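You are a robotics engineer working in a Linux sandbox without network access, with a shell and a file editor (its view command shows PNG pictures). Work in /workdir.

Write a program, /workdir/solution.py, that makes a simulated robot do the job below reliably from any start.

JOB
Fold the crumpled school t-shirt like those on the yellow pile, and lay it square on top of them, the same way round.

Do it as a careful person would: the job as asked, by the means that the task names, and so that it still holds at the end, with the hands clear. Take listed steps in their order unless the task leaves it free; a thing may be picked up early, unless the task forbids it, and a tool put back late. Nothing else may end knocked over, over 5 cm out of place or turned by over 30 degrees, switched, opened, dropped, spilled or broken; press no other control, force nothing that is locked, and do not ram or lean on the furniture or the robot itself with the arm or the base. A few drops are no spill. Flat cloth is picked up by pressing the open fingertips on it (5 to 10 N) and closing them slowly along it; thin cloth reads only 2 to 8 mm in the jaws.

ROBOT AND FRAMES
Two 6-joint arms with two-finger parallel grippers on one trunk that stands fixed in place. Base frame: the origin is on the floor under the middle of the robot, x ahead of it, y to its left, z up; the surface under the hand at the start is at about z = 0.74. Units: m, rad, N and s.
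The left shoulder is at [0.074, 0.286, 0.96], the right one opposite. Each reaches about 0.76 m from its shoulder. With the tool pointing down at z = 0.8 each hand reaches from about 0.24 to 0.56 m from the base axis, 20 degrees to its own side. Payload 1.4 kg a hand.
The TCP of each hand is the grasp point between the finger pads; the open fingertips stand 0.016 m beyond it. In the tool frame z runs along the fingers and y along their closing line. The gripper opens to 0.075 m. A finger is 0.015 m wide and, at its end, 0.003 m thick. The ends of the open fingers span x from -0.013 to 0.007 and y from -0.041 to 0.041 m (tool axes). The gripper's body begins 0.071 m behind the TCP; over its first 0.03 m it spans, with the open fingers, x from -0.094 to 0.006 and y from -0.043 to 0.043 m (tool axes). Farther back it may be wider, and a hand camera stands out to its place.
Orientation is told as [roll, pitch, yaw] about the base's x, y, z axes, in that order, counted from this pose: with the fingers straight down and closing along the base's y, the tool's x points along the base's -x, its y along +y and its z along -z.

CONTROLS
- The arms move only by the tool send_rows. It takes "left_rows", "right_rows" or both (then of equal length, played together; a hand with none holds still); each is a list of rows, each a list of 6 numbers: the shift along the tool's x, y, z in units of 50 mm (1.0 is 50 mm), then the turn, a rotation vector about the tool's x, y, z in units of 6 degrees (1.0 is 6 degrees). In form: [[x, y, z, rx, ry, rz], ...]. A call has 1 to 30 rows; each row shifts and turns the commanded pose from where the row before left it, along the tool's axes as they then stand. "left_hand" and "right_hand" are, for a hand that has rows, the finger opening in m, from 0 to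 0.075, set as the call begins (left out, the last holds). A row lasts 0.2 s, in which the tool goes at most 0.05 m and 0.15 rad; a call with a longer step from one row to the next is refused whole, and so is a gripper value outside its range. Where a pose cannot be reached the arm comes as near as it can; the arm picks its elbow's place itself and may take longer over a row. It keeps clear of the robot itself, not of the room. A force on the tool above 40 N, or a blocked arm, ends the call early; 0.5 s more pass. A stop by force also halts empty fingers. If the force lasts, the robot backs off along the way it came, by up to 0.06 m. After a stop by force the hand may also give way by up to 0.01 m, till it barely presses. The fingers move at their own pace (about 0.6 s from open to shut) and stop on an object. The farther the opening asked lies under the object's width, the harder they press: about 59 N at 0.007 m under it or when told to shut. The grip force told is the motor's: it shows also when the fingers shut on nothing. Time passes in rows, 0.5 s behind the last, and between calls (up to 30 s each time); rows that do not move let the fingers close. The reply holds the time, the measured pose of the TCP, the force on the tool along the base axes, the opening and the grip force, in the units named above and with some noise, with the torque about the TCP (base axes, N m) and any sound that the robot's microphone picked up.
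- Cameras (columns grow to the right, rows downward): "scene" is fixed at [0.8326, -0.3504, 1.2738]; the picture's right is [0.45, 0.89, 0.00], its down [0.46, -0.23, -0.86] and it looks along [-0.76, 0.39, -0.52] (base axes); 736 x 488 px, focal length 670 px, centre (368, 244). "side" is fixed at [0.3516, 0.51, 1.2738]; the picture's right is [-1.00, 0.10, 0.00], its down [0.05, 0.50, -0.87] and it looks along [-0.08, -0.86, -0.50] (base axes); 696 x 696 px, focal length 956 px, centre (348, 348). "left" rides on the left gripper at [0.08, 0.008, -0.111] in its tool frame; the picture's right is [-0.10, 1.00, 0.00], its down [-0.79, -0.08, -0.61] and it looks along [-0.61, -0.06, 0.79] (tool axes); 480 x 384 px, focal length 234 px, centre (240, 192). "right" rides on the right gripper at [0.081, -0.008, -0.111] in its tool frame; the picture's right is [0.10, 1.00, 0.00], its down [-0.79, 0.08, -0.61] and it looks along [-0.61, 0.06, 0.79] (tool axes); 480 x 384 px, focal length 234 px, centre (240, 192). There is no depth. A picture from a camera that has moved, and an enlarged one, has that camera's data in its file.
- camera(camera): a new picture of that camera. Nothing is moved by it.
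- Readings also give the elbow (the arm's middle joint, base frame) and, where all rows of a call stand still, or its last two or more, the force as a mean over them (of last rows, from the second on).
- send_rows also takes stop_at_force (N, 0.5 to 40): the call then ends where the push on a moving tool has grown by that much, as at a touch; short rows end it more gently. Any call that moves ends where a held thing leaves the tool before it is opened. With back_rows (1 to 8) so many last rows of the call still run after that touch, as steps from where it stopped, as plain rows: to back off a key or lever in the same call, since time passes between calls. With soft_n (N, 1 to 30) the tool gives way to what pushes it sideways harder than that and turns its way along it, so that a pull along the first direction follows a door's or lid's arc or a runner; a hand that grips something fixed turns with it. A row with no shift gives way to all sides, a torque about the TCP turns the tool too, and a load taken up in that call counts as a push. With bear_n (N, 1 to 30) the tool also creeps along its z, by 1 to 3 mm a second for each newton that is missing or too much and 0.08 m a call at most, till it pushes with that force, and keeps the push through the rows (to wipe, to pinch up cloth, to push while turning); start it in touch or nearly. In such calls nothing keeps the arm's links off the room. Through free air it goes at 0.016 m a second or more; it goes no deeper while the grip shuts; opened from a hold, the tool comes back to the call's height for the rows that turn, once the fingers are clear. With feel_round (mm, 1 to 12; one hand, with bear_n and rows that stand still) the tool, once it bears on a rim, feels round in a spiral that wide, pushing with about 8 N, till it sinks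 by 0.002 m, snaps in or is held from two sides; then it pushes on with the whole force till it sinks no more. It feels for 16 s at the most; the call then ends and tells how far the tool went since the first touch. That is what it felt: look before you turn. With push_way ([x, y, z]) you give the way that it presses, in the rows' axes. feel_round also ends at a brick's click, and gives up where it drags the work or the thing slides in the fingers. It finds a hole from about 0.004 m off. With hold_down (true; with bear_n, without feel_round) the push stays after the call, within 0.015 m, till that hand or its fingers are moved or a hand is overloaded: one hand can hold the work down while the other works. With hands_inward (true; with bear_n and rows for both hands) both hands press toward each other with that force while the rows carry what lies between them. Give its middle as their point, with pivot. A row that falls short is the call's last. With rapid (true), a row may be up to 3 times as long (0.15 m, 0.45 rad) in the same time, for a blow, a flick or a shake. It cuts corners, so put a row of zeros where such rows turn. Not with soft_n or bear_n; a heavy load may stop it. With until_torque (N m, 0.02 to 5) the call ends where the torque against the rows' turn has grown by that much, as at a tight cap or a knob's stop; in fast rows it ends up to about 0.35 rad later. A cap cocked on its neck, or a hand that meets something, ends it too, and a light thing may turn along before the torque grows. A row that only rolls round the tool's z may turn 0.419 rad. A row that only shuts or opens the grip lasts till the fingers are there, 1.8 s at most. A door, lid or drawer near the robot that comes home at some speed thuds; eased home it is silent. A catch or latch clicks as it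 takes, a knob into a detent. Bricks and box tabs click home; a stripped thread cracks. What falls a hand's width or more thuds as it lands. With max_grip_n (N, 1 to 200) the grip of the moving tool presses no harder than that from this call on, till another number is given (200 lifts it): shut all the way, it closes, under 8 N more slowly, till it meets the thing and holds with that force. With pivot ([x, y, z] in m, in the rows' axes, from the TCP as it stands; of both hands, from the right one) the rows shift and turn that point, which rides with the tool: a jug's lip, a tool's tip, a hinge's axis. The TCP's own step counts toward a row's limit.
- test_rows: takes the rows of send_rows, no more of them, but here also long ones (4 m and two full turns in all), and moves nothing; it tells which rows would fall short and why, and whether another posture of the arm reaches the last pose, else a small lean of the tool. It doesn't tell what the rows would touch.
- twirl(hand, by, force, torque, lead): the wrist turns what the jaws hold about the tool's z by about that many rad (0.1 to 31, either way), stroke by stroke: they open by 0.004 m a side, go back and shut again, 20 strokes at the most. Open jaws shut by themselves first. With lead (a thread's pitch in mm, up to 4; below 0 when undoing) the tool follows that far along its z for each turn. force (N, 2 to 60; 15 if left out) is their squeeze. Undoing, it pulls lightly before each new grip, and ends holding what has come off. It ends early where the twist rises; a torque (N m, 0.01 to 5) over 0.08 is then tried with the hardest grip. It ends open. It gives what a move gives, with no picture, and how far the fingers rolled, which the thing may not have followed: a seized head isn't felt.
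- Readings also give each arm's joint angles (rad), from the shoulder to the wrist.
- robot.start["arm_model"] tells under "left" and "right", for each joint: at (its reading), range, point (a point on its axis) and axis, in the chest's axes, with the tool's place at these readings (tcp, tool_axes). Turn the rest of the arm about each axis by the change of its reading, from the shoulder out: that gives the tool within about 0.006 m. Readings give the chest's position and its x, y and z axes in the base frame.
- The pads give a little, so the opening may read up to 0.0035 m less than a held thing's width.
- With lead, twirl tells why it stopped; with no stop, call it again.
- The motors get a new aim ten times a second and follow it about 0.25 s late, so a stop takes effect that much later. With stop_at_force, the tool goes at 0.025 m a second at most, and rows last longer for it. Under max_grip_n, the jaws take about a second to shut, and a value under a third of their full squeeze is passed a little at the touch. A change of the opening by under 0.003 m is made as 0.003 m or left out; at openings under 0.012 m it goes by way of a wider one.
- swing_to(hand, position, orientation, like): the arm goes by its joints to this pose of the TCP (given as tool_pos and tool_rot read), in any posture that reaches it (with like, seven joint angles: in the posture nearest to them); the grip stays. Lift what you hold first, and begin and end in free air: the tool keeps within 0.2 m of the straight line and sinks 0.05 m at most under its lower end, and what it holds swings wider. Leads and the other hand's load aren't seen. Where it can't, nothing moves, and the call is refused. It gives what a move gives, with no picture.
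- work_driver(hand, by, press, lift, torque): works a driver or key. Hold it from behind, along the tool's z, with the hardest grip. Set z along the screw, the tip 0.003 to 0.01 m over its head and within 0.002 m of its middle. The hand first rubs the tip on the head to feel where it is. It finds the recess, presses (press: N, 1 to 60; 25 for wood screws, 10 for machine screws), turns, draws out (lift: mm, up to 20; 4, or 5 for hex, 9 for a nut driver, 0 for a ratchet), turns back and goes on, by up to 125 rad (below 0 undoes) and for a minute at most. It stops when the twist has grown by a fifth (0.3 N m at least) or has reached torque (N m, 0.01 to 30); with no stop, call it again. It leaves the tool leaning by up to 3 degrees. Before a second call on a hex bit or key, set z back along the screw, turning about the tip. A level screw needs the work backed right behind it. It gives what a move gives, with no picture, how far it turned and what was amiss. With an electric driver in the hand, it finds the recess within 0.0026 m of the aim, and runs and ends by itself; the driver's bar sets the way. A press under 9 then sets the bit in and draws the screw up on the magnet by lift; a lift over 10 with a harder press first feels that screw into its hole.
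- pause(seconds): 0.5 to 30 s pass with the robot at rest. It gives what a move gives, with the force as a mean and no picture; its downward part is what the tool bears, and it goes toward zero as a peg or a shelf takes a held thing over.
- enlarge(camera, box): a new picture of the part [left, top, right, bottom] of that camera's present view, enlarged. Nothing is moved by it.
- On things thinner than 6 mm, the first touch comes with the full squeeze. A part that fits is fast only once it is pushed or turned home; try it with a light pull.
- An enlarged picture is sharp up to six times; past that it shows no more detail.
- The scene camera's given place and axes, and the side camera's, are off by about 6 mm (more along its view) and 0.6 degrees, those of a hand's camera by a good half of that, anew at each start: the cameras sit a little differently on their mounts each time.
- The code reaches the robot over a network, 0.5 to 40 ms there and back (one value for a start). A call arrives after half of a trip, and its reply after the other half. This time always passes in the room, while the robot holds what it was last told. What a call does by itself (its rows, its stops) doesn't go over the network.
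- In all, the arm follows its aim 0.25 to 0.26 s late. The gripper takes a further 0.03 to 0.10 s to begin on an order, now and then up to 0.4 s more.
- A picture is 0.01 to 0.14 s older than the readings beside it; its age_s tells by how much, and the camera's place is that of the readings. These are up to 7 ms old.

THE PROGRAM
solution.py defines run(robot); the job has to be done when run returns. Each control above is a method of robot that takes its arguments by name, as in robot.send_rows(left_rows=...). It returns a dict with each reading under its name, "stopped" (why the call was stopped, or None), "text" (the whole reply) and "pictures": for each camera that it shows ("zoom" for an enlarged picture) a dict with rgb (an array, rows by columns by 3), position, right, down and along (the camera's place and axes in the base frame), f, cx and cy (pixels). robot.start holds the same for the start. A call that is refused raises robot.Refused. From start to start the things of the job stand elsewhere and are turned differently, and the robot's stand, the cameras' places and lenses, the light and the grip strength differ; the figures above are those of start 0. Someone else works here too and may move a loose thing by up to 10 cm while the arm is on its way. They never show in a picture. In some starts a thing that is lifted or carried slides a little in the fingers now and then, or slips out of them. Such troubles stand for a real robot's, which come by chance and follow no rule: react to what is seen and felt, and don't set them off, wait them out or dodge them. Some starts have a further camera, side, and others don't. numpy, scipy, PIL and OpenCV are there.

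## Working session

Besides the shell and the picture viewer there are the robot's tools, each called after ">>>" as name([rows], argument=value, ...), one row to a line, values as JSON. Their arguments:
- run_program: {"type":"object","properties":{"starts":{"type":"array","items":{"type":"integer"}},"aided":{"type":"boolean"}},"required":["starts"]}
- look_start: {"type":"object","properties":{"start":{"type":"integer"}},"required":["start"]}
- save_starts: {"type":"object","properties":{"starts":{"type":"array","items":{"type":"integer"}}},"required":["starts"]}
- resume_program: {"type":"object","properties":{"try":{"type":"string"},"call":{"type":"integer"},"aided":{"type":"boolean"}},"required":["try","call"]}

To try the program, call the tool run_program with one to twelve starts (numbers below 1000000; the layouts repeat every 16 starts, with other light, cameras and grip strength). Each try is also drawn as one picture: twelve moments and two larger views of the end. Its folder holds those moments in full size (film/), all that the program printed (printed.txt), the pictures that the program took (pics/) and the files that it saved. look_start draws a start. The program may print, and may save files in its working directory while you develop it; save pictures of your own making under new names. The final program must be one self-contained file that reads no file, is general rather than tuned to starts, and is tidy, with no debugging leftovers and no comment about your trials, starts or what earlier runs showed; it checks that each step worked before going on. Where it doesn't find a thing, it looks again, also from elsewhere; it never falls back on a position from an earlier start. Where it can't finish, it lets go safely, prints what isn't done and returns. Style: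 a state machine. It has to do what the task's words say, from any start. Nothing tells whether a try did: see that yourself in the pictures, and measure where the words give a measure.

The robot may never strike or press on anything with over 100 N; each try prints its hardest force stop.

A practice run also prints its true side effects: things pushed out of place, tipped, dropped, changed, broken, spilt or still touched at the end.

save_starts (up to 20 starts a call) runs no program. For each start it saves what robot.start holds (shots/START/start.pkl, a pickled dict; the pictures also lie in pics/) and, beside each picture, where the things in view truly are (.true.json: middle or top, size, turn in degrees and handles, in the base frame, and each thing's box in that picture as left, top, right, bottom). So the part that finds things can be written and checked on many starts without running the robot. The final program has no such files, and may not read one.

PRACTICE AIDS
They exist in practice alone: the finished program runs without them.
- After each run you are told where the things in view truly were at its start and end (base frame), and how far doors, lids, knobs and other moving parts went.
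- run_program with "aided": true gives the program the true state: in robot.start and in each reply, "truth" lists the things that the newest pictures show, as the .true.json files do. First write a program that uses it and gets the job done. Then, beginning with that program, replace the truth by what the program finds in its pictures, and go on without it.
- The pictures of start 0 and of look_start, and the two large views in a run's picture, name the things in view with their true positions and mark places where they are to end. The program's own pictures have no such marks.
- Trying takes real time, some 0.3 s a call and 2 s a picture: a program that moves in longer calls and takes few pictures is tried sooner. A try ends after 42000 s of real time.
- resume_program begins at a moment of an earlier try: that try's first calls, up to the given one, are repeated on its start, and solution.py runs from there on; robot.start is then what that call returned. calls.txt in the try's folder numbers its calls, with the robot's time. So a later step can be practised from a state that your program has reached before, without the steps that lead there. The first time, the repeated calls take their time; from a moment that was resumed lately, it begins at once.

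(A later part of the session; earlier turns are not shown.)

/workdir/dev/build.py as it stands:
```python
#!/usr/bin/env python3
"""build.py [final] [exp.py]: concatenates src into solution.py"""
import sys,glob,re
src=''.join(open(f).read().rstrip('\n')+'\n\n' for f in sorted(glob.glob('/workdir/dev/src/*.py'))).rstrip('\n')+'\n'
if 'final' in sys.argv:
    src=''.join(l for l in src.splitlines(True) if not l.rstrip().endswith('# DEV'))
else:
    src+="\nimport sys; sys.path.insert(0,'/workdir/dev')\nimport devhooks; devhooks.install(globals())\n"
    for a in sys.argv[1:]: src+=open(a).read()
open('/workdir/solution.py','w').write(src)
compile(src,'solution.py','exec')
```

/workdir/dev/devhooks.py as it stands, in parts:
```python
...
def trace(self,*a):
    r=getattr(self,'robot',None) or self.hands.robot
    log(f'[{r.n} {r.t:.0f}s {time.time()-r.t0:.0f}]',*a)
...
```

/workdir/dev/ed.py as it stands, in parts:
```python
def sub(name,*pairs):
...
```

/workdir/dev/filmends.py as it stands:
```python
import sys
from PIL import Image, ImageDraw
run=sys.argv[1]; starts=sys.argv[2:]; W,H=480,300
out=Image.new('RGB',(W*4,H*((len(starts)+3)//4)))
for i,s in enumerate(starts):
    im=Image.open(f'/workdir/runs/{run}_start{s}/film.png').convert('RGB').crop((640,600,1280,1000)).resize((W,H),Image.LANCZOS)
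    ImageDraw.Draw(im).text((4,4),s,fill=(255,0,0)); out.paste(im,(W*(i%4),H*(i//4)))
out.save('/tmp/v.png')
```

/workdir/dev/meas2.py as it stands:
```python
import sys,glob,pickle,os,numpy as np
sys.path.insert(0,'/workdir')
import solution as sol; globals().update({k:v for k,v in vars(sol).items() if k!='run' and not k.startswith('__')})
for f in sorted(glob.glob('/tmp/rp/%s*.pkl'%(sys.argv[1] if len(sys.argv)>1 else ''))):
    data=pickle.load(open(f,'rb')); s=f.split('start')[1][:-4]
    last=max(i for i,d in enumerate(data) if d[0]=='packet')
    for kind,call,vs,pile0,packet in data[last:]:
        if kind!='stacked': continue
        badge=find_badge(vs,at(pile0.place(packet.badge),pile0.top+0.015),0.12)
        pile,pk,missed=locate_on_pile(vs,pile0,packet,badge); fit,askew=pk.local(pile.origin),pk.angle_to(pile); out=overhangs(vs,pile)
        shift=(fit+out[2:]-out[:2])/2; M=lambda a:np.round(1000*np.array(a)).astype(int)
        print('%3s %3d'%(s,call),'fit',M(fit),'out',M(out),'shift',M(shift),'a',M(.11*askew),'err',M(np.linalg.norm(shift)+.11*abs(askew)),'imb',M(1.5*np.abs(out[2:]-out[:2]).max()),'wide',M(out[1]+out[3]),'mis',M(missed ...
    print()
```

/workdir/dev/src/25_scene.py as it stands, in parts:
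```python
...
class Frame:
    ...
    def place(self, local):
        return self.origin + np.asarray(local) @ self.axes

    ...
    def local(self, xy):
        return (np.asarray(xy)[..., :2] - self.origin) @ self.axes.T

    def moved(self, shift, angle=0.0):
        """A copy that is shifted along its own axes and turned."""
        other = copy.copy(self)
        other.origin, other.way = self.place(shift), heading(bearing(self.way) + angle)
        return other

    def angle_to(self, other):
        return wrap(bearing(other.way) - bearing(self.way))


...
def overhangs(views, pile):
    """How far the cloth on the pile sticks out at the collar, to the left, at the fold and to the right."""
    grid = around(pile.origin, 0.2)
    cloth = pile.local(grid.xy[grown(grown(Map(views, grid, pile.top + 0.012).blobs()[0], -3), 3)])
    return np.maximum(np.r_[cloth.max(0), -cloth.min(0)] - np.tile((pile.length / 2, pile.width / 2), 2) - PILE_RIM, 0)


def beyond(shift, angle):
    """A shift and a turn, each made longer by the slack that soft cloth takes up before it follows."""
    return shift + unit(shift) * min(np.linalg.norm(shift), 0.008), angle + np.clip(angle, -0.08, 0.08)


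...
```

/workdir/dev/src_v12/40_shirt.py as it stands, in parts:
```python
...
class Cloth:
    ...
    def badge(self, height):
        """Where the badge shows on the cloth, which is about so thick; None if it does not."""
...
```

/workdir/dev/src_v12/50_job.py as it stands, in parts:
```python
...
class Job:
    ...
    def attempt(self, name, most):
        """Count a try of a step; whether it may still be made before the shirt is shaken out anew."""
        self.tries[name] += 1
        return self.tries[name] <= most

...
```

```bash
cd /workdir && python - <<'EOF'
import sys; sys.path.insert(0,'/workdir/dev')
from ed import sub
sub('50_job',
("        return (packet.fullness > 0.97 - 6 * grace","    def take_stock"),
"""        return (packet.fullness > 0.97 - 6 * grace and packet.overhang < 0.0145 + 1.5 * grace
                and abs(packet.length - length) < 0.027 + grace and abs(packet.width - width) < 0.018 + grace
                and abs(packet.badge[1]) < 0.017)

""",
"self.folds, self.tries, self.stacking, self.offsets = 0, collections.Counter(), False, []",
"self.folds, self.tries, self.stacking, self.offset = 0, collections.Counter(), False, np.zeros(3)",
"self.stacking, self.offsets = True, []","self.stacking, self.offset = True, np.zeros(3)",
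("        shift, askew = packet.local(pile.place((0.002, 0)))","        self.trace('on pile'"),
"""        out = overhangs(views, pile)
        shift, askew = (packet.local(pile.place((0.002, 0))) + out[2:] - out[:2]) / 2, packet.angle_to(pile)
        error, self.placed = np.linalg.norm(shift) + 0.11 * abs(askew), packet
        before, self.offset = self.offset, np.r_[shift, 0.11 * askew]
""",
"round(error, 3), 'missed', round(missed, 3))  # DEV","round(error, 3), 'missed', round(missed, 3), 'out', out)  # DEV",
("        if error > allowed and missed < 0.25","            frames = [packet.moved(share"),
"""        if (error > allowed or out.max() > STICKING_OUT) and missed < 0.25 and self.attempt('square', 3):
            shift, askew = (0.8 * shift, 0.8 * askew) if before @ self.offset < 0 else beyond(shift, askew)
""",
("        grace = 0.0 if self.spent < 0.5 else 0.006","            self.undone = 'the shirt does not lie neatly"),
"""        grace = 0.0 if self.spent < 0.5 else 0.006
        if max(error - 0.024, out.max() - STICKING_OUT, out[1] + out[3] - 0.023, (missed - 0.105) / 7) > grace:
""",
"# The job is given up after","""# How far the shirt may stick out over an edge of the pile.
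STICKING_OUT = 0.0165
# The job is given up after""")
EOF
sed -n '/def square_up/,/def take_back/p' dev/src/50_job.py | grep -v DEV; cat dev/dryall.sh; sed -n 80,130p dev/fake.py
```

```text
    def square_up(self):
        """See how the packet lies on the pile; slide it square if it is not, and take it off again if it is spoilt."""
        views = self.view_pile()
        self.badge = find_badge(views, at(self.pile.place(self.packet.badge), self.pile.top + 0.015), 0.12)
        if self.badge is None or self.badge[2] < self.pile.top + 0.008:
            if self.attempt('look', 1):
                return self.square_up
            self.stacking = False
            raise Setback('the shirt does not show on the pile')
        pile, packet, missed = locate_on_pile(views, self.pile, self.packet, self.badge)
        out = overhangs(views, pile)
        shift, askew = (packet.local(pile.place((0.002, 0))) + out[2:] - out[:2]) / 2, packet.angle_to(pile)
        error, self.placed = np.linalg.norm(shift) + 0.11 * abs(askew), packet
        before, self.offset = self.offset, np.r_[shift, 0.11 * askew]
        allowed = 0.014 + 0.003 * (self.tries['square'] + self.tries['smooth'])
        if (error > allowed or out.max() > STICKING_OUT) and missed < 0.25 and self.attempt('square', 3):
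            shift, askew = (0.8 * shift, 0.8 * askew) if before @ self.offset < 0 else beyond(shift, askew)
            frames = [packet.moved(share * shift, share * askew) for share in np.linspace(0, 1, 4)]
            self.hands.shove(frames, pile.top + 0.006, 3.5, 0.015)
            return self.square_up
        if error < 0.03 and missed < 0.2 and self.attempt('smooth', 1):
            return self.smooth
        grace = 0.0 if self.spent < 0.5 else 0.006
        if max(error - 0.024, out.max() - STICKING_OUT, out[1] + out[3] - 0.023, (missed - 0.105) / 7) > grace:
            self.undone = 'the shirt does not lie neatly on the pile'
            print(self.undone)
            return self.take_back if self.spent < 0.68 else None
        self.undone = None
        return None

    def smooth(self):
        """Press the fingertips lightly on the packet and spread them, at several places along its middle."""
        hands, hand, top = self.hands, nearer_hand(self.pile.origin), self.pile.top
        for along in (-0.07, -0.015, 0.04):
            grasps = hands.choose({hand: (self.placed.place((along, 0)), self.placed.way)}, 0.4, z=top)[0]
            if grasps:
                hands.press(grasps, 0.03, 3, top + 0.006, 0.045)
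                hands.stay([hand], 3, grip={hand: OPEN}, touching=True)
                hands.rise([hand], top + 0.11, firm=2)
        return self.square_up

    def take_back(self):
#!/bin/bash
export OMP_NUM_THREADS=1 OPENBLAS_NUM_THREADS=1
echo $@ | tr ' ' '\n' | xargs -P2 -I{} sh -c 'python /workdir/dev/fake.py {} > /tmp/fake_{}.out 2>&1'
for s in $@; do echo "== $s: $(grep -c BAD /tmp/fake_$s.out) bad, $(grep -c ARMS /tmp/fake_$s.out) arms; $(tail -2 /tmp/fake_$s.out | tr '\n' ' ')"; grep -E 'SETBACK|PATH|Error' /tmp/fake_start$s/log.txt | grep -v "'scene'" | sed 's/survey take_tip start_afresh trail trail spread take_corners spread//' | cut -c1-250; done
def square_up(j):
    f.cloth=f.badge=None; f.top=getattr(f,'top',0.03)*0.5
    return sq(j)
Job.square_up=square_up
import time; t0=time.process_time()
ns['run'](f); print('sum',round(f.sum,4),'robot time',round(f.t),'cpu',round(time.process_time()-t0))
```

```bash
cd /workdir && python dev/build.py final && awk 'length>120' solution.py | wc -l; grep -c DEV solution.py; python -m pyflakes solution.py 2>&1 | head; diff dev/final_v12.py solution.py; export OMP_NUM_THREADS=1 OPENBLAS_NUM_THREADS=1; echo 0 5 9 12 | tr ' ' '\n' | xargs -P2 -I{} sh -c 'python dev/fake.py {} > /tmp/fake_{}.out 2>&1'; for s in 0 5 9 12; do echo "== $s: $(grep -c BAD /tmp/fake_$s.out) bad; $(grep -v BAD /tmp/fake_$s.out | tail -4 | tr '\n' '|')"; done
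```

```text
0
0
python3.13: No module named pyflakes
583a584,585
> # How far the pile's collar tips, sides and folds stand out from the rectangle that is measured round its top.
> PILE_RIM = np.array([0.016, 0.006, 0.005, 0.006])
785c787
<         return missed(*both(change)) + 3 * np.abs(change[:3]).sum() + change[3:] ** 2 @ (500, 500, 5)
---
>         return missed(*both(change)) + 6 * np.abs(change[:3]).sum() + change[3:] ** 2 @ (100, 100, 5)
792a795,801
> def overhangs(views, pile):
>     """How far the cloth on the pile sticks out at the collar, to the left, at the fold and to the right."""
>     grid = around(pile.origin, 0.2)
>     cloth = pile.local(grid.xy[grown(grown(Map(views, grid, pile.top + 0.012).blobs()[0], -3), 3)])
>     return np.maximum(np.r_[cloth.max(0), -cloth.min(0)] - np.tile((pile.length / 2, pile.width / 2), 2) - PILE_RIM, 0)
> 
> 
1407a1417,1418
> # How far the shirt may stick out over an edge of the pile.
> STICKING_OUT = 0.0165
1444c1455
<         self.folds, self.tries, self.stacking, self.offsets = 0, collections.Counter(), False, []
---
>         self.folds, self.tries, self.stacking, self.offset = 0, collections.Counter(), False, np.zeros(3)
1551,1552c1562,1564
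<         return (packet.fullness > 0.97 - 6 * grace and packet.overhang < 0.018 + grace and abs(packet.badge[1]) < 0.017
<                 and abs(packet.length - length) < 0.027 + grace and abs(packet.width - width) < 0.018 + grace)
---
>         return (packet.fullness > 0.97 - 6 * grace and packet.overhang < 0.0145 + 1.5 * grace
>                 and abs(packet.length - length) < 0.027 + grace and abs(packet.width - width) < 0.018 + grace
>                 and abs(packet.badge[1]) < 0.017)
1903c1915
<         self.stacking, self.offsets = True, []
---
>         self.stacking, self.offset = True, np.zeros(3)
1922c1934,1935
<         shift, askew = packet.local(pile.place((0.002, 0))), packet.angle_to(pile)
---
>         out = overhangs(views, pile)
>         shift, askew = (packet.local(pile.place((0.002, 0))) + out[2:] - out[:2]) / 2, packet.angle_to(pile)
1924c1937
<         self.offsets.append(np.r_[shift, 0.11 * askew])
---
>         before, self.offset = self.offset, np.r_[shift, 0.11 * askew]
1926,1928c1939,1940
<         if error > allowed and missed < 0.25 and self.attempt('square', 3):
<             overshot = any(before @ after < 0 for before, after in zip(self.offsets, self.offsets[1:]))
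<             shift, askew = (0.8 * shift, 0.8 * askew) if overshot else beyond(shift, askew)
---
>         if (error > allowed or out.max() > STICKING_OUT) and missed < 0.25 and self.attempt('square', 3):
>             shift, askew = (0.8 * shift, 0.8 * askew) if before @ self.offset < 0 else beyond(shift, askew)
1935c1947
<         if error > 0.024 + grace or missed > 0.115 + 7 * grace:
---
>         if max(error - 0.024, out.max() - STICKING_OUT, out[1] + out[3] - 0.023, (missed - 0.105) / 7) > grace:
== 0: 0 bad; the shirt lies folded on the pile|sum 2771.714 robot time 241 cpu 35|
== 5: 0 bad; the shirt lies folded on the pile|sum 2729.0162 robot time 258 cpu 36|
== 9: 5 bad; the shirt lies folded on the pile|sum 2740.4745 robot time 241 cpu 33|
== 12: 1 bad; the shirt lies folded on the pile|sum 2802.4403 robot time 240 cpu 32|
```

```bash
cd /workdir && cp solution.py dev/final_v13.py && cp -r dev/src dev/src_v13
```

```text
(no output)
```

>>> run_program(starts=[148,157,158])

```text
start 148: the program ran to its end; ended at 89 s after 91 calls; force stops 0; side effects: none; picture: runs/044_start148/film.png
truly, at the start (base frame, m): yellow school t-shirt middle [0.343, 0.374, 0.77], its own corners (two of the hem, then the upper outer ends) [[0.332, 0.339, 0.741], [0.274, 0.347, 0.742], [0.312, 0.329, 0.763], [0.343, 0.408, 0.741]], the middle of its top edge [0.279, 0.406, 0.743], 21% lying open
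truly, at the end (base frame, m): yellow school t-shirt middle [0.343, 0.374, 0.77], its own corners (two of the hem, then the upper outer ends) [[0.332, 0.339, 0.741], [0.274, 0.347, 0.742], [0.312, 0.329, 0.763], [0.343, 0.408, 0.741]], the middle of its top edge [0.279, 0.406, 0.743], 21% lying open
setback: too little of the table is in reach of both hands
setback: too little of the table is in reach of both hands
setback: too little of the table is in reach of both hands
not done: the shirt is not folded

start 157: the program ran to its end; ended at 83 s after 85 calls; force stops 0; side effects: none; picture: runs/044_start157/film.png
truly, at the start (base frame, m): yellow school t-shirt middle [0.356, 0.339, 0.77], its own corners (two of the hem, then the upper outer ends) [[0.339, 0.307, 0.741], [0.283, 0.326, 0.742], [0.317, 0.301, 0.763], [0.361, 0.373, 0.741]], the middle of its top edge [0.298, 0.383, 0.743], 20% lying open
truly, at the end (base frame, m): yellow school t-shirt middle [0.356, 0.339, 0.77], its own corners (two of the hem, then the upper outer ends) [[0.339, 0.307, 0.741], [0.283, 0.326, 0.742], [0.317, 0.301, 0.763], [0.361, 0.373, 0.741]], the middle of its top edge [0.298, 0.383, 0.743], 20% lying open
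setback: too little of the table is in reach of both hands
setback: too little of the table is in reach of both hands
setback: too little of the table is in reach of both hands
not done: the shirt is not folded

start 158: the program ran to its end; ended at 87 s after 85 calls; force stops 0; side effects: none; picture: runs/044_start158/film.png
truly, at the start (base frame, m): yellow school t-shirt middle [0.43, 0.334, 0.77], its own corners (two of the hem, then the upper outer ends) [[0.405, 0.307, 0.741], [0.356, 0.339, 0.742], [0.383, 0.307, 0.763], [0.444, 0.365, 0.741]], the middle of its top edge [0.386, 0.39, 0.743], 21% lying open
truly, at the end (base frame, m): yellow school t-shirt middle [0.43, 0.334, 0.77], its own corners (two of the hem, then the upper outer ends) [[0.405, 0.307, 0.741], [0.356, 0.339, 0.742], [0.383, 0.307, 0.763], [0.444, 0.365, 0.741]], the middle of its top edge [0.386, 0.39, 0.743], 21% lying open
setback: too little of the table is in reach of both hands
setback: too little of the table is in reach of both hands
setback: too little of the table is in reach of both hands
not done: the shirt is not folded
```

>>> run_program(starts=[144,145,146,147,149,150,151,152,153,154,156,159])

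```text
start 144: the program ran to its end; ended at 654 s after 402 calls; force stops 0; side effects: none; picture: runs/045_start144/film.png
truly, at the start (base frame, m): yellow school t-shirt middle [0.441, -0.003, 0.77], its own corners (two of the hem, then the upper outer ends) [[0.405, 0.003, 0.741], [0.405, 0.061, 0.742], [0.392, 0.022, 0.763], [0.475, 0.002, 0.741]], the middle of its top edge [0.464, 0.065, 0.743], 21% lying open; folded school t-shirt middle [0.355, -0.465, 0.771], turned -89.0 degrees; folded school t-shirt middle [0.365, -0.461, 0.75], turned -91.0 degrees
truly, at the end (base frame, m): yellow school t-shirt middle [0.352, -0.451, 0.792], its own corners (two of the hem, then the upper outer ends) [[0.425, -0.37, 0.791], [0.428, -0.463, 0.792], [0.392, -0.395, 0.79], [0.4, -0.448, 0.794]], the middle of its top edge [0.463, -0.448, 0.783], 30% lying open; folded school t-shirt middle [0.356, -0.455, 0.771], turned -82.0 degrees; folded school t-shirt middle [0.368, -0.445, 0.75], turned -85.0 degrees
the shirt does not lie neatly on the pile
the shirt lies folded on the pile

start 145: the program ran to its end; ended at 863 s after 465 calls; force stops 0; side effects: none; picture: runs/045_start145/film.png
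truly, at the start (base frame, m): yellow school t-shirt middle [0.442, -0.376, 0.77], its own corners (two of the hem, then the upper outer ends) [[0.41, -0.358, 0.741], [0.43, -0.303, 0.742], [0.405, -0.336, 0.763], [0.475, -0.383, 0.741]], the middle of its top edge [0.487, -0.32, 0.743], 21% lying open; folded school t-shirt middle [0.355, -0.715, 0.771], turned -89.0 degrees; folded school t-shirt middle [0.365, -0.711, 0.75], turned -91.0 degrees
truly, at the end (base frame, m): yellow school t-shirt middle [0.354, -0.716, 0.792], its own corners (two of the hem, then the upper outer ends) [[0.428, -0.664, 0.795], [0.457, -0.725, 0.79], [0.402, -0.669, 0.79], [0.378, -0.728, 0.793]], the middle of its top edge [0.461, -0.71, 0.788], 28% lying open; folded school t-shirt middle [0.355, -0.715, 0.771], turned -89.0 degrees; folded school t-shirt middle [0.365, -0.711, 0.75], turned -91.0 degrees
the folds are not neat
the shirt lies folded on the pile

start 146: the program ran to its end; ended at 1106 s after 606 calls; force stops 0; side effects: none; picture: runs/045_start146/film.png
truly, at the start (base frame, m): yellow school t-shirt middle [0.399, -0.025, 0.77], its own corners (two of the hem, then the upper outer ends) [[0.363, -0.025, 0.741], [0.353, 0.032, 0.742], [0.347, -0.009, 0.763], [0.432, -0.014, 0.741]], the middle of its top edge [0.411, 0.046, 0.743], 21% lying open; folded school t-shirt middle [0.305, -0.415, 0.771], turned -89.0 degrees; folded school t-shirt middle [0.315, -0.411, 0.75], turned -91.0 degrees
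truly, at the end (base frame, m): yellow school t-shirt middle [0.298, -0.415, 0.793], its own corners (two of the hem, then the upper outer ends) [[0.374, -0.358, 0.79], [0.384, -0.489, 0.797], [0.35, -0.385, 0.787], [0.347, -0.46, 0.797]], the middle of its top edge [0.416, -0.425, 0.777], 30% lying open; folded school t-shirt middle [0.297, -0.414, 0.771], turned -90.0 degrees; folded school t-shirt middle [0.315, -0.411, 0.75], turned -91.0 degrees
the shirt does not lie neatly on the pile
the folds are not neat
the shirt lies folded on the pile

start 147: the program ran to its end; ended at 929 s after 527 calls; force stops 1, the hardest at 40 N; side effects: none; picture: runs/045_start147/film.png
truly, at the start (base frame, m): yellow school t-shirt middle [0.411, -0.283, 0.77], its own corners (two of the hem, then the upper outer ends) [[0.375, -0.275, 0.741], [0.378, -0.217, 0.742], [0.364, -0.256, 0.763], [0.445, -0.278, 0.741]], the middle of its top edge [0.437, -0.215, 0.743], 21% lying open; folded school t-shirt middle [0.305, -0.715, 0.771], turned -89.0 degrees; folded school t-shirt middle [0.315, -0.711, 0.75], turned -91.0 degrees
truly, at the end (base frame, m): yellow school t-shirt middle [0.303, -0.712, 0.793], its own corners (two of the hem, then the upper outer ends) [[0.396, -0.653, 0.791], [0.388, -0.772, 0.793], [0.379, -0.705, 0.79], [0.329, -0.746, 0.789]], the middle of its top edge [0.414, -0.701, 0.783], 29% lying open; folded school t-shirt middle [0.305, -0.715, 0.771], turned -89.0 degrees; folded school t-shirt middle [0.315, -0.711, 0.75], turned -91.0 degrees
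the folds are not neat
setback: the shirt is not where it was
setback: a move was stopped: stopped in row 2 (right hand): the force on the tool passed its limit at 40 N (the readings are from after the stop); the commanded pose is now the measured one
the shirt lies folded on the pile

start 149: the program ran to its end; ended at 385 s after 230 calls; force stops 0; side effects: none; picture: runs/045_start149/film.png
truly, at the start (base frame, m): yellow school t-shirt middle [0.5, -0.33, 0.77], its own corners (two of the hem, then the upper outer ends) [[0.464, -0.323, 0.741], [0.465, -0.264, 0.742], [0.452, -0.303, 0.763], [0.533, -0.325, 0.741]], the middle of its top edge [0.524, -0.262, 0.743], 21% lying open; folded school t-shirt middle [0.405, -0.665, 0.771], turned -89.0 degrees; folded school t-shirt middle [0.415, -0.66, 0.75], turned -91.0 degrees
truly, at the end (base frame, m): yellow school t-shirt middle [0.4, -0.674, 0.793], its own corners (two of the hem, then the upper outer ends) [[0.489, -0.655, 0.792], [0.479, -0.703, 0.791], [0.454, -0.649, 0.799], [0.459, -0.713, 0.798]], the middle of its top edge [0.511, -0.664, 0.783], 28% lying open; folded school t-shirt middle [0.405, -0.665, 0.771], turned -89.0 degrees; folded school t-shirt middle [0.415, -0.661, 0.75], turned -91.0 degrees
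the shirt lies folded on the pile

start 150: the program ran to its end; ended at 296 s after 179 calls; force stops 0; side effects: none; picture: runs/045_start150/film.png
truly, at the start (base frame, m): yellow school t-shirt middle [0.447, -0.181, 0.77], its own corners (two of the hem, then the upper outer ends) [[0.416, -0.163, 0.741], [0.437, -0.108, 0.742], [0.411, -0.141, 0.763], [0.481, -0.188, 0.741]], the middle of its top edge [0.493, -0.126, 0.743], 21% lying open; folded school t-shirt middle [0.405, -0.515, 0.771], turned -89.0 degrees; folded school t-shirt middle [0.415, -0.511, 0.75], turned -91.0 degrees
truly, at the end (base frame, m): yellow school t-shirt middle [0.403, -0.514, 0.793], its own corners (two of the hem, then the upper outer ends) [[0.486, -0.474, 0.79], [0.497, -0.537, 0.791], [0.444, -0.488, 0.788], [0.447, -0.545, 0.796]], the middle of its top edge [0.514, -0.513, 0.783], 28% lying open; folded school t-shirt middle [0.405, -0.515, 0.771], turned -89.0 degrees; folded school t-shirt middle [0.415, -0.511, 0.75], turned -91.0 degrees
the shirt lies folded on the pile

start 151: the program ran to its end; ended at 299 s after 172 calls; force stops 0; side effects: none; picture: runs/045_start151/film.png
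truly, at the start (base frame, m): yellow school t-shirt middle [0.448, -0.061, 0.77], its own corners (two of the hem, then the upper outer ends) [[0.414, -0.047, 0.741], [0.426, 0.01, 0.742], [0.406, -0.026, 0.763], [0.482, -0.062, 0.741]], the middle of its top edge [0.485, 0.001, 0.743], 21% lying open; folded school t-shirt middle [0.405, -0.415, 0.771], turned -89.0 degrees; folded school t-shirt middle [0.415, -0.41, 0.75], turned -91.0 degrees
truly, at the end (base frame, m): yellow school t-shirt middle [0.395, -0.406, 0.792], its own corners (two of the hem, then the upper outer ends) [[0.466, -0.361, 0.791], [0.482, -0.4, 0.791], [0.433, -0.369, 0.798], [0.463, -0.433, 0.791]], the middle of its top edge [0.516, -0.423, 0.783], 31% lying open; folded school t-shirt middle [0.405, -0.414, 0.771], turned -89.0 degrees; folded school t-shirt middle [0.415, -0.41, 0.75], turned -91.0 degrees
the shirt lies folded on the pile

start 152: the program ran to its end; ended at 253 s after 159 calls; force stops 0; side effects: none; picture: runs/045_start152/film.png
truly, at the start (base frame, m): yellow school t-shirt middle [0.459, 0.009, 0.77], its own corners (two of the hem, then the upper outer ends) [[0.429, 0.029, 0.741], [0.454, 0.082, 0.742], [0.426, 0.052, 0.763], [0.492, -0.001, 0.741]], the middle of its top edge [0.509, 0.06, 0.743], 21% lying open; folded school t-shirt middle [0.405, -0.315, 0.771], turned -89.0 degrees; folded school t-shirt middle [0.415, -0.31, 0.75], turned -91.0 degrees
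truly, at the end (base frame, m): yellow school t-shirt middle [0.403, -0.309, 0.793], its own corners (two of the hem, then the upper outer ends) [[0.497, -0.265, 0.788], [0.489, -0.332, 0.791], [0.455, -0.276, 0.79], [0.448, -0.348, 0.795]], the middle of its top edge [0.518, -0.304, 0.785], 29% lying open; folded school t-shirt middle [0.405, -0.315, 0.771], turned -89.0 degrees; folded school t-shirt middle [0.415, -0.31, 0.75], turned -91.0 degrees
the shirt lies folded on the pile

start 153: the program ran to its end; ended at 1046 s after 631 calls; force stops 0; side effects: none; picture: runs/045_start153/film.png
truly, at the start (base frame, m): yellow school t-shirt middle [0.317, 0.301, 0.77], its own corners (two of the hem, then the upper outer ends) [[0.285, 0.318, 0.741], [0.304, 0.374, 0.742], [0.279, 0.34, 0.763], [0.351, 0.296, 0.741]], the middle of its top edge [0.361, 0.359, 0.743], 21% lying open; folded school t-shirt middle [0.305, -0.115, 0.771], turned -89.0 degrees; folded school t-shirt middle [0.315, -0.111, 0.75], turned -91.0 degrees
truly, at the end (base frame, m): yellow school t-shirt middle [0.294, -0.109, 0.793], its own corners (two of the hem, then the upper outer ends) [[0.371, -0.041, 0.789], [0.382, -0.176, 0.787], [0.322, -0.067, 0.793], [0.343, -0.129, 0.79]], the middle of its top edge [0.409, -0.123, 0.788], 29% lying open; folded school t-shirt middle [0.296, -0.114, 0.771], turned -89.0 degrees; folded school t-shirt middle [0.314, -0.111, 0.75], turned -91.0 degrees
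setback: the shirt is out of reach
setback: the shirt is out of reach
setback: the shirt is out of reach
setback: the shirt is out of reach
setback: the shirt is out of reach
the shirt does not lie neatly on the pile
the shirt lies folded on the pile

start 154: the program ran to its end; ended at 412 s after 244 calls; force stops 0; side effects: none; picture: runs/045_start154/film.png
truly, at the start (base frame, m): yellow school t-shirt middle [0.418, -0.277, 0.77], its own corners (two of the hem, then the upper outer ends) [[0.388, -0.255, 0.741], [0.414, -0.203, 0.742], [0.385, -0.233, 0.763], [0.451, -0.287, 0.741]], the middle of its top edge [0.469, -0.226, 0.743], 21% lying open; folded school t-shirt middle [0.405, -0.715, 0.771], turned -89.0 degrees; folded school t-shirt middle [0.415, -0.711, 0.75], turned -91.0 degrees
truly, at the end (base frame, m): yellow school t-shirt middle [0.402, -0.706, 0.792], its own corners (two of the hem, then the upper outer ends) [[0.501, -0.688, 0.791], [0.49, -0.74, 0.791], [0.441, -0.672, 0.796], [0.442, -0.728, 0.787]], the middle of its top edge [0.508, -0.699, 0.789], 28% lying open; folded school t-shirt middle [0.405, -0.715, 0.771], turned -89.0 degrees; folded school t-shirt middle [0.415, -0.711, 0.75], turned -91.0 degrees
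the shirt lies folded on the pile

start 156: the program ran to its end; ended at 1599 s after 927 calls; force stops 0; side effects: none; picture: runs/045_start156/film.png
truly, at the start (base frame, m): yellow school t-shirt middle [0.502, 0.113, 0.77], its own corners (two of the hem, then the upper outer ends) [[0.465, 0.109, 0.742], [0.449, 0.165, 0.742], [0.448, 0.124, 0.763], [0.533, 0.128, 0.741]], the middle of its top edge [0.505, 0.185, 0.743], 21% lying open
truly, at the end (base frame, m): yellow school t-shirt middle [0.691, -0.255, 0.792], its own corners (two of the hem, then the upper outer ends) [[0.706, -0.15, 0.791], [0.761, -0.196, 0.791], [0.711, -0.187, 0.787], [0.739, -0.247, 0.795]], the middle of its top edge [0.776, -0.183, 0.782], 30% lying open; small wash basket middle [0.283, 0.651, 0.777], turned -39.0 degrees
the shirt does not lie neatly on the pile
setback: the shirt is not where it was
the shirt does not lie neatly on the pile
the shirt lies folded on the pile

start 159: the program ran to its end; ended at 278 s after 163 calls; force stops 0; side effects: none; picture: runs/045_start159/film.png
truly, at the start (base frame, m): yellow school t-shirt middle [0.419, -0.011, 0.77], its own corners (two of the hem, then the upper outer ends) [[0.392, 0.014, 0.741], [0.424, 0.063, 0.742], [0.392, 0.036, 0.763], [0.45, -0.025, 0.741]], the middle of its top edge [0.475, 0.034, 0.743], 21% lying open; folded school t-shirt middle [0.305, -0.415, 0.771], turned -89.0 degrees; folded school t-shirt middle [0.315, -0.411, 0.75], turned -91.0 degrees
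truly, at the end (base frame, m): yellow school t-shirt middle [0.299, -0.418, 0.792], its own corners (two of the hem, then the upper outer ends) [[0.394, -0.381, 0.792], [0.4, -0.448, 0.791], [0.347, -0.383, 0.791], [0.337, -0.459, 0.795]], the middle of its top edge [0.407, -0.416, 0.786], 28% lying open; folded school t-shirt middle [0.305, -0.415, 0.771], turned -89.0 degrees; folded school t-shirt middle [0.315, -0.411, 0.75], turned -91.0 degrees
the shirt lies folded on the pile
```

```bash
cd /workdir; export OMP_NUM_THREADS=1 OPENBLAS_NUM_THREADS=1; (python dev/replay.py 045 144 145 146 147 149 150 > /tmp/a.txt 2>&1 &  python dev/replay.py 045 151 152 153 154 156 159 > /tmp/b.txt 2>&1; wait); cat /tmp/a.txt /tmp/b.txt | grep -v stacked | cut -c1-130; python dev/meas2.py 045; python dev/rect.py 144 145 146 147 149 150; cp /tmp/v.png /tmp/v1.png; python dev/rect.py 151 152 153 154 156 159; cp /tmp/v.png /tmp/v2.png; python dev/filmends.py 045 144 145 146 147 149 150 151 152 153 154 156 159
```

```text
== 144
303 pile [ 0.353 -0.454] [0.142 0.209 0.178 0.776] [-0.032  0.002]
309 packet [0.221 0.184 0.997 0.009] [-0.021 -0.006]
319 packet [0.217 0.185 0.996 0.011] [-0.02  -0.007]
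329 packet [0.217 0.186 0.99  0.011] [-0.02 -0.01]
== 145
391 pile [ 0.352 -0.713] [0.026 0.206 0.179 0.777] [-0.032  0.001]
397 packet [0.216 0.181 0.982 0.012] [-0.026 -0.004]
406 packet [0.211 0.181 0.983 0.013] [-0.024 -0.006]
416 packet [0.212 0.182 0.984 0.012] [-0.025 -0.005]
== 146
549 pile [ 0.295 -0.415] [0.011 0.216 0.177 0.774] [-0.034  0.002]
555 packet [0.228 0.189 0.996 0.011] [-0.023 -0.001]
567 packet [0.225 0.19  1.001 0.01 ] [-0.024 -0.002]
== 147
453 pile [ 0.298 -0.717] [0.019 0.211 0.179 0.778] [-0.032  0.002]
459 packet [0.214 0.192 0.994 0.012] [-0.026 -0.002]
468 packet [0.218 0.186 0.99  0.014] [-0.026  0.001]
478 packet [0.217 0.191 0.994 0.011] [-0.024  0.004]
== 149
144 pile [ 0.401 -0.668] [0.024 0.211 0.181 0.777] [-0.032  0.002]
150 packet [0.221 0.176 0.999 0.01 ] [-0.023 -0.   ]
159 packet [0.218 0.184 0.999 0.013] [-0.016 -0.005]
169 packet [0.223 0.187 0.995 0.013] [-0.021 -0.001]
== 150
116 pile [ 0.398 -0.513] [0.023 0.207 0.177 0.777] [-0.031  0.001]
122 packet [0.22  0.188 0.997 0.011] [-0.024 -0.002]
132 packet [0.217 0.187 0.996 0.011] [-0.019 -0.002]
142 packet [0.217 0.188 0.996 0.009] [-0.019 -0.001]
== 151
118 pile [ 0.398 -0.415] [0.025 0.208 0.176 0.777] [-0.031  0.001]
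124 packet [0.216 0.191 0.998 0.011] [-0.027 -0.005]
133 packet [0.22  0.192 0.993 0.01 ] [-0.018 -0.014]
== 152
107 pile [ 0.401 -0.313] [0.023 0.206 0.175 0.779] [-0.031  0.002]
113 packet [0.214 0.183 0.998 0.011] [-0.022  0.013]
122 packet [0.211 0.185 0.996 0.01 ] [-0.02   0.009]
== 153
557 pile [ 0.293 -0.113] [0.018 0.218 0.174 0.776] [-0.032  0.001]
563 packet [0.225 0.186 0.997 0.008] [-0.023 -0.003]
573 packet [0.226 0.186 0.995 0.009] [-0.022 -0.004]
583 packet [0.222 0.182 0.989 0.012] [-0.018 -0.014]
== 154
170 pile [ 0.398 -0.716] [0.013 0.203 0.178 0.781] [-0.032  0.001]
176 packet [0.214 0.19  0.997 0.011] [-0.021  0.007]
185 packet [0.21  0.193 0.998 0.011] [-0.017  0.006]
195 packet [0.212 0.19  0.997 0.011] [-0.018  0.007]
== 156
845 pile [ 0.688 -0.259] [0.796 0.201 0.18  0.774] [-0.033  0.   ]
851 packet [0.222 0.198 0.988 0.011] [-0.025  0.003]
860 packet [0.218 0.2   0.994 0.012] [-0.029  0.003]
869 packet [0.217 0.197 0.992 0.01 ] [-0.027  0.005]
879 packet [0.217 0.2   0.993 0.01 ] [-0.027  0.005]
== 159
111 pile [ 0.298 -0.415] [0.028 0.21  0.177 0.774] [-0.031  0.002]
117 packet [0.217 0.192 0.997 0.011] [-0.027  0.001]
126 packet [0.211 0.19  1.    0.011] [-0.027  0.002]
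144 340 fit [ 0 15] out [ 0  0 13 28] shift [ 7 22] a 23 err 46 imb 42 wide 28 mis 56 badge [-31 -20]
144 352 fit [-9 -3] out [10 19  0  1] shift [-10 -11] a -10 err 24 imb 27 wide 20 mis 50 badge [-15  -7]
144 364 fit [-6  0] out [ 7 19  0  1] shift [-7 -9] a -4 err 15 imb 27 wide 20 mis 57 badge [-16 -10]
144 376 fit [-5  4] out [ 2 15  0  3] shift [-4 -4] a 0 err 5 imb 18 wide 19 mis 61 badge [-20 -16]
144 397 fit [-2  7] out [ 2 13  0  6] shift [-2  0] a -2 err 4 imb 10 wide 20 mis 63 badge [-21 -17]

145 427 fit [-10  20] out [ 7  0  0 31] shift [-9 25] a 17 err 44 imb 46 wide 31 mis 45 badge [-28 -22]
145 439 fit [-6  3] out [8 7 0 0] shift [-7 -2] a 2 err 9 imb 12 wide 7 mis 50 badge [-24  -5]
145 460 fit [-6  6] out [10  7  0  3] shift [-8  1] a 2 err 10 imb 14 wide 9 mis 52 badge [-22 -11]

146 580 fit [-11   2] out [ 7 11  0  4] shift [-9 -3] a 2 err 12 imb 11 wide 16 mis 80 badge [-17  -3]
146 601 fit [-9  2] out [ 5 11  0  7] shift [-7 -1] a 0 err 7 imb 8 wide 18 mis 88 badge [-17  -7]

147 489 fit [-9 -5] out [10 12  0  2] shift [-10  -7] a -8 err 20 imb 15 wide 14 mis 72 badge [-22  10]
147 501 fit [-5 -2] out [ 8 10  0  6] shift [-7 -3] a -2 err 9 imb 12 wide 16 mis 73 badge [-23   5]
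147 522 fit [-8  3] out [8 8 0 8] shift [-8  2] a 4 err 12 imb 12 wide 16 mis 84 badge [-21   1]

149 180 fit [-4 26] out [ 7  0  8 42] shift [-1 34] a 19 err 53 imb 63 wide 42 mis 65 badge [-21 -24]
149 192 fit [-8  3] out [ 8  2  0 13] shift [-8  7] a 2 err 12 imb 17 wide 15 mis 81 badge [-10   4]
149 213 fit [-10  12] out [ 7  0  0 12] shift [-9 12] a 6 err 20 imb 18 wide 12 mis 63 badge [-12 -10]
149 225 fit [-6  8] out [ 5  0  0 11] shift [-6 10] a 2 err 13 imb 17 wide 11 mis 76 badge [-17  -2]

150 153 fit [-9 -1] out [7 4 0 3] shift [-8 -1] a -2 err 10 imb 11 wide 7 mis 71 badge [-18   2]
150 174 fit [-7  3] out [3 2 0 7] shift [-5  4] a 0 err 6 imb 7 wide 9 mis 64 badge [-17  -4]

151 146 fit [-2  1] out [ 5 13  1  9] shift [-3 -2] a 2 err 5 imb 7 wide 22 mis 101 badge [-24 -14]
151 167 fit [-1  0] out [ 5 14  4  7] shift [-1 -4] a 2 err 6 imb 11 wide 20 mis 91 badge [-22  -6]

152 133 fit [-10  -5] out [4 9 0 0] shift [-7 -7] a 2 err 12 imb 13 wide 9 mis 77 badge [-23   9]
152 154 fit [-11  -4] out [6 9 0 3] shift [-9 -5] a 6 err 16 imb 10 wide 12 mis 67 badge [-18   8]

153 593 fit [-10  -4] out [4 6 0 1] shift [-7 -5] a -6 err 14 imb 9 wide 7 mis 61 badge [-15  -8]
153 605 fit [-3 -3] out [0 6 0 9] shift [-2 -1] a -4 err 6 imb 4 wide 15 mis 82 badge [-19 -11]
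153 626 fit [-1 -7] out [0 8 0 5] shift [-1 -6] a -4 err 9 imb 5 wide 13 mis 90 badge [-19  -7]

154 206 fit [-8  5] out [ 7  0  0 18] shift [-8 12] a 15 err 29 imb 27 wide 18 mis 69 badge [-15   3]
154 218 fit [-2 -6] out [ 0 12  0  0] shift [-1 -9] a 4 err 13 imb 18 wide 12 mis 61 badge [-20  19]
154 239 fit [-3 -6] out [ 0 10  0  0] shift [-2 -8] a 4 err 12 imb 15 wide 10 mis 56 badge [-20  16]

156 889 fit [-13 -17] out [18 39  2  0] shift [-14 -28] a -21 err 53 imb 59 wide 39 mis 80 badge [-23  19]
156 901 fit [-6  7] out [ 6 14  0 13] shift [-6  3] a -2 err 8 imb 9 wide 27 mis 105 badge [-21 -12]
156 922 fit [-7 14] out [ 7 15  0 11] shift [-7  5] a -6 err 14 imb 11 wide 27 mis 105 badge [-20 -17]

159 137 fit [-6  2] out [ 0  1  0 10] shift [-3  6] a -2 err 8 imb 13 wide 10 mis 70 badge [-31  -1]
159 158 fit [-2  4] out [ 2  0  0 12] shift [-2  8] a -4 err 12 imb 18 wide 12 mis 75 badge [-29  -5]
```

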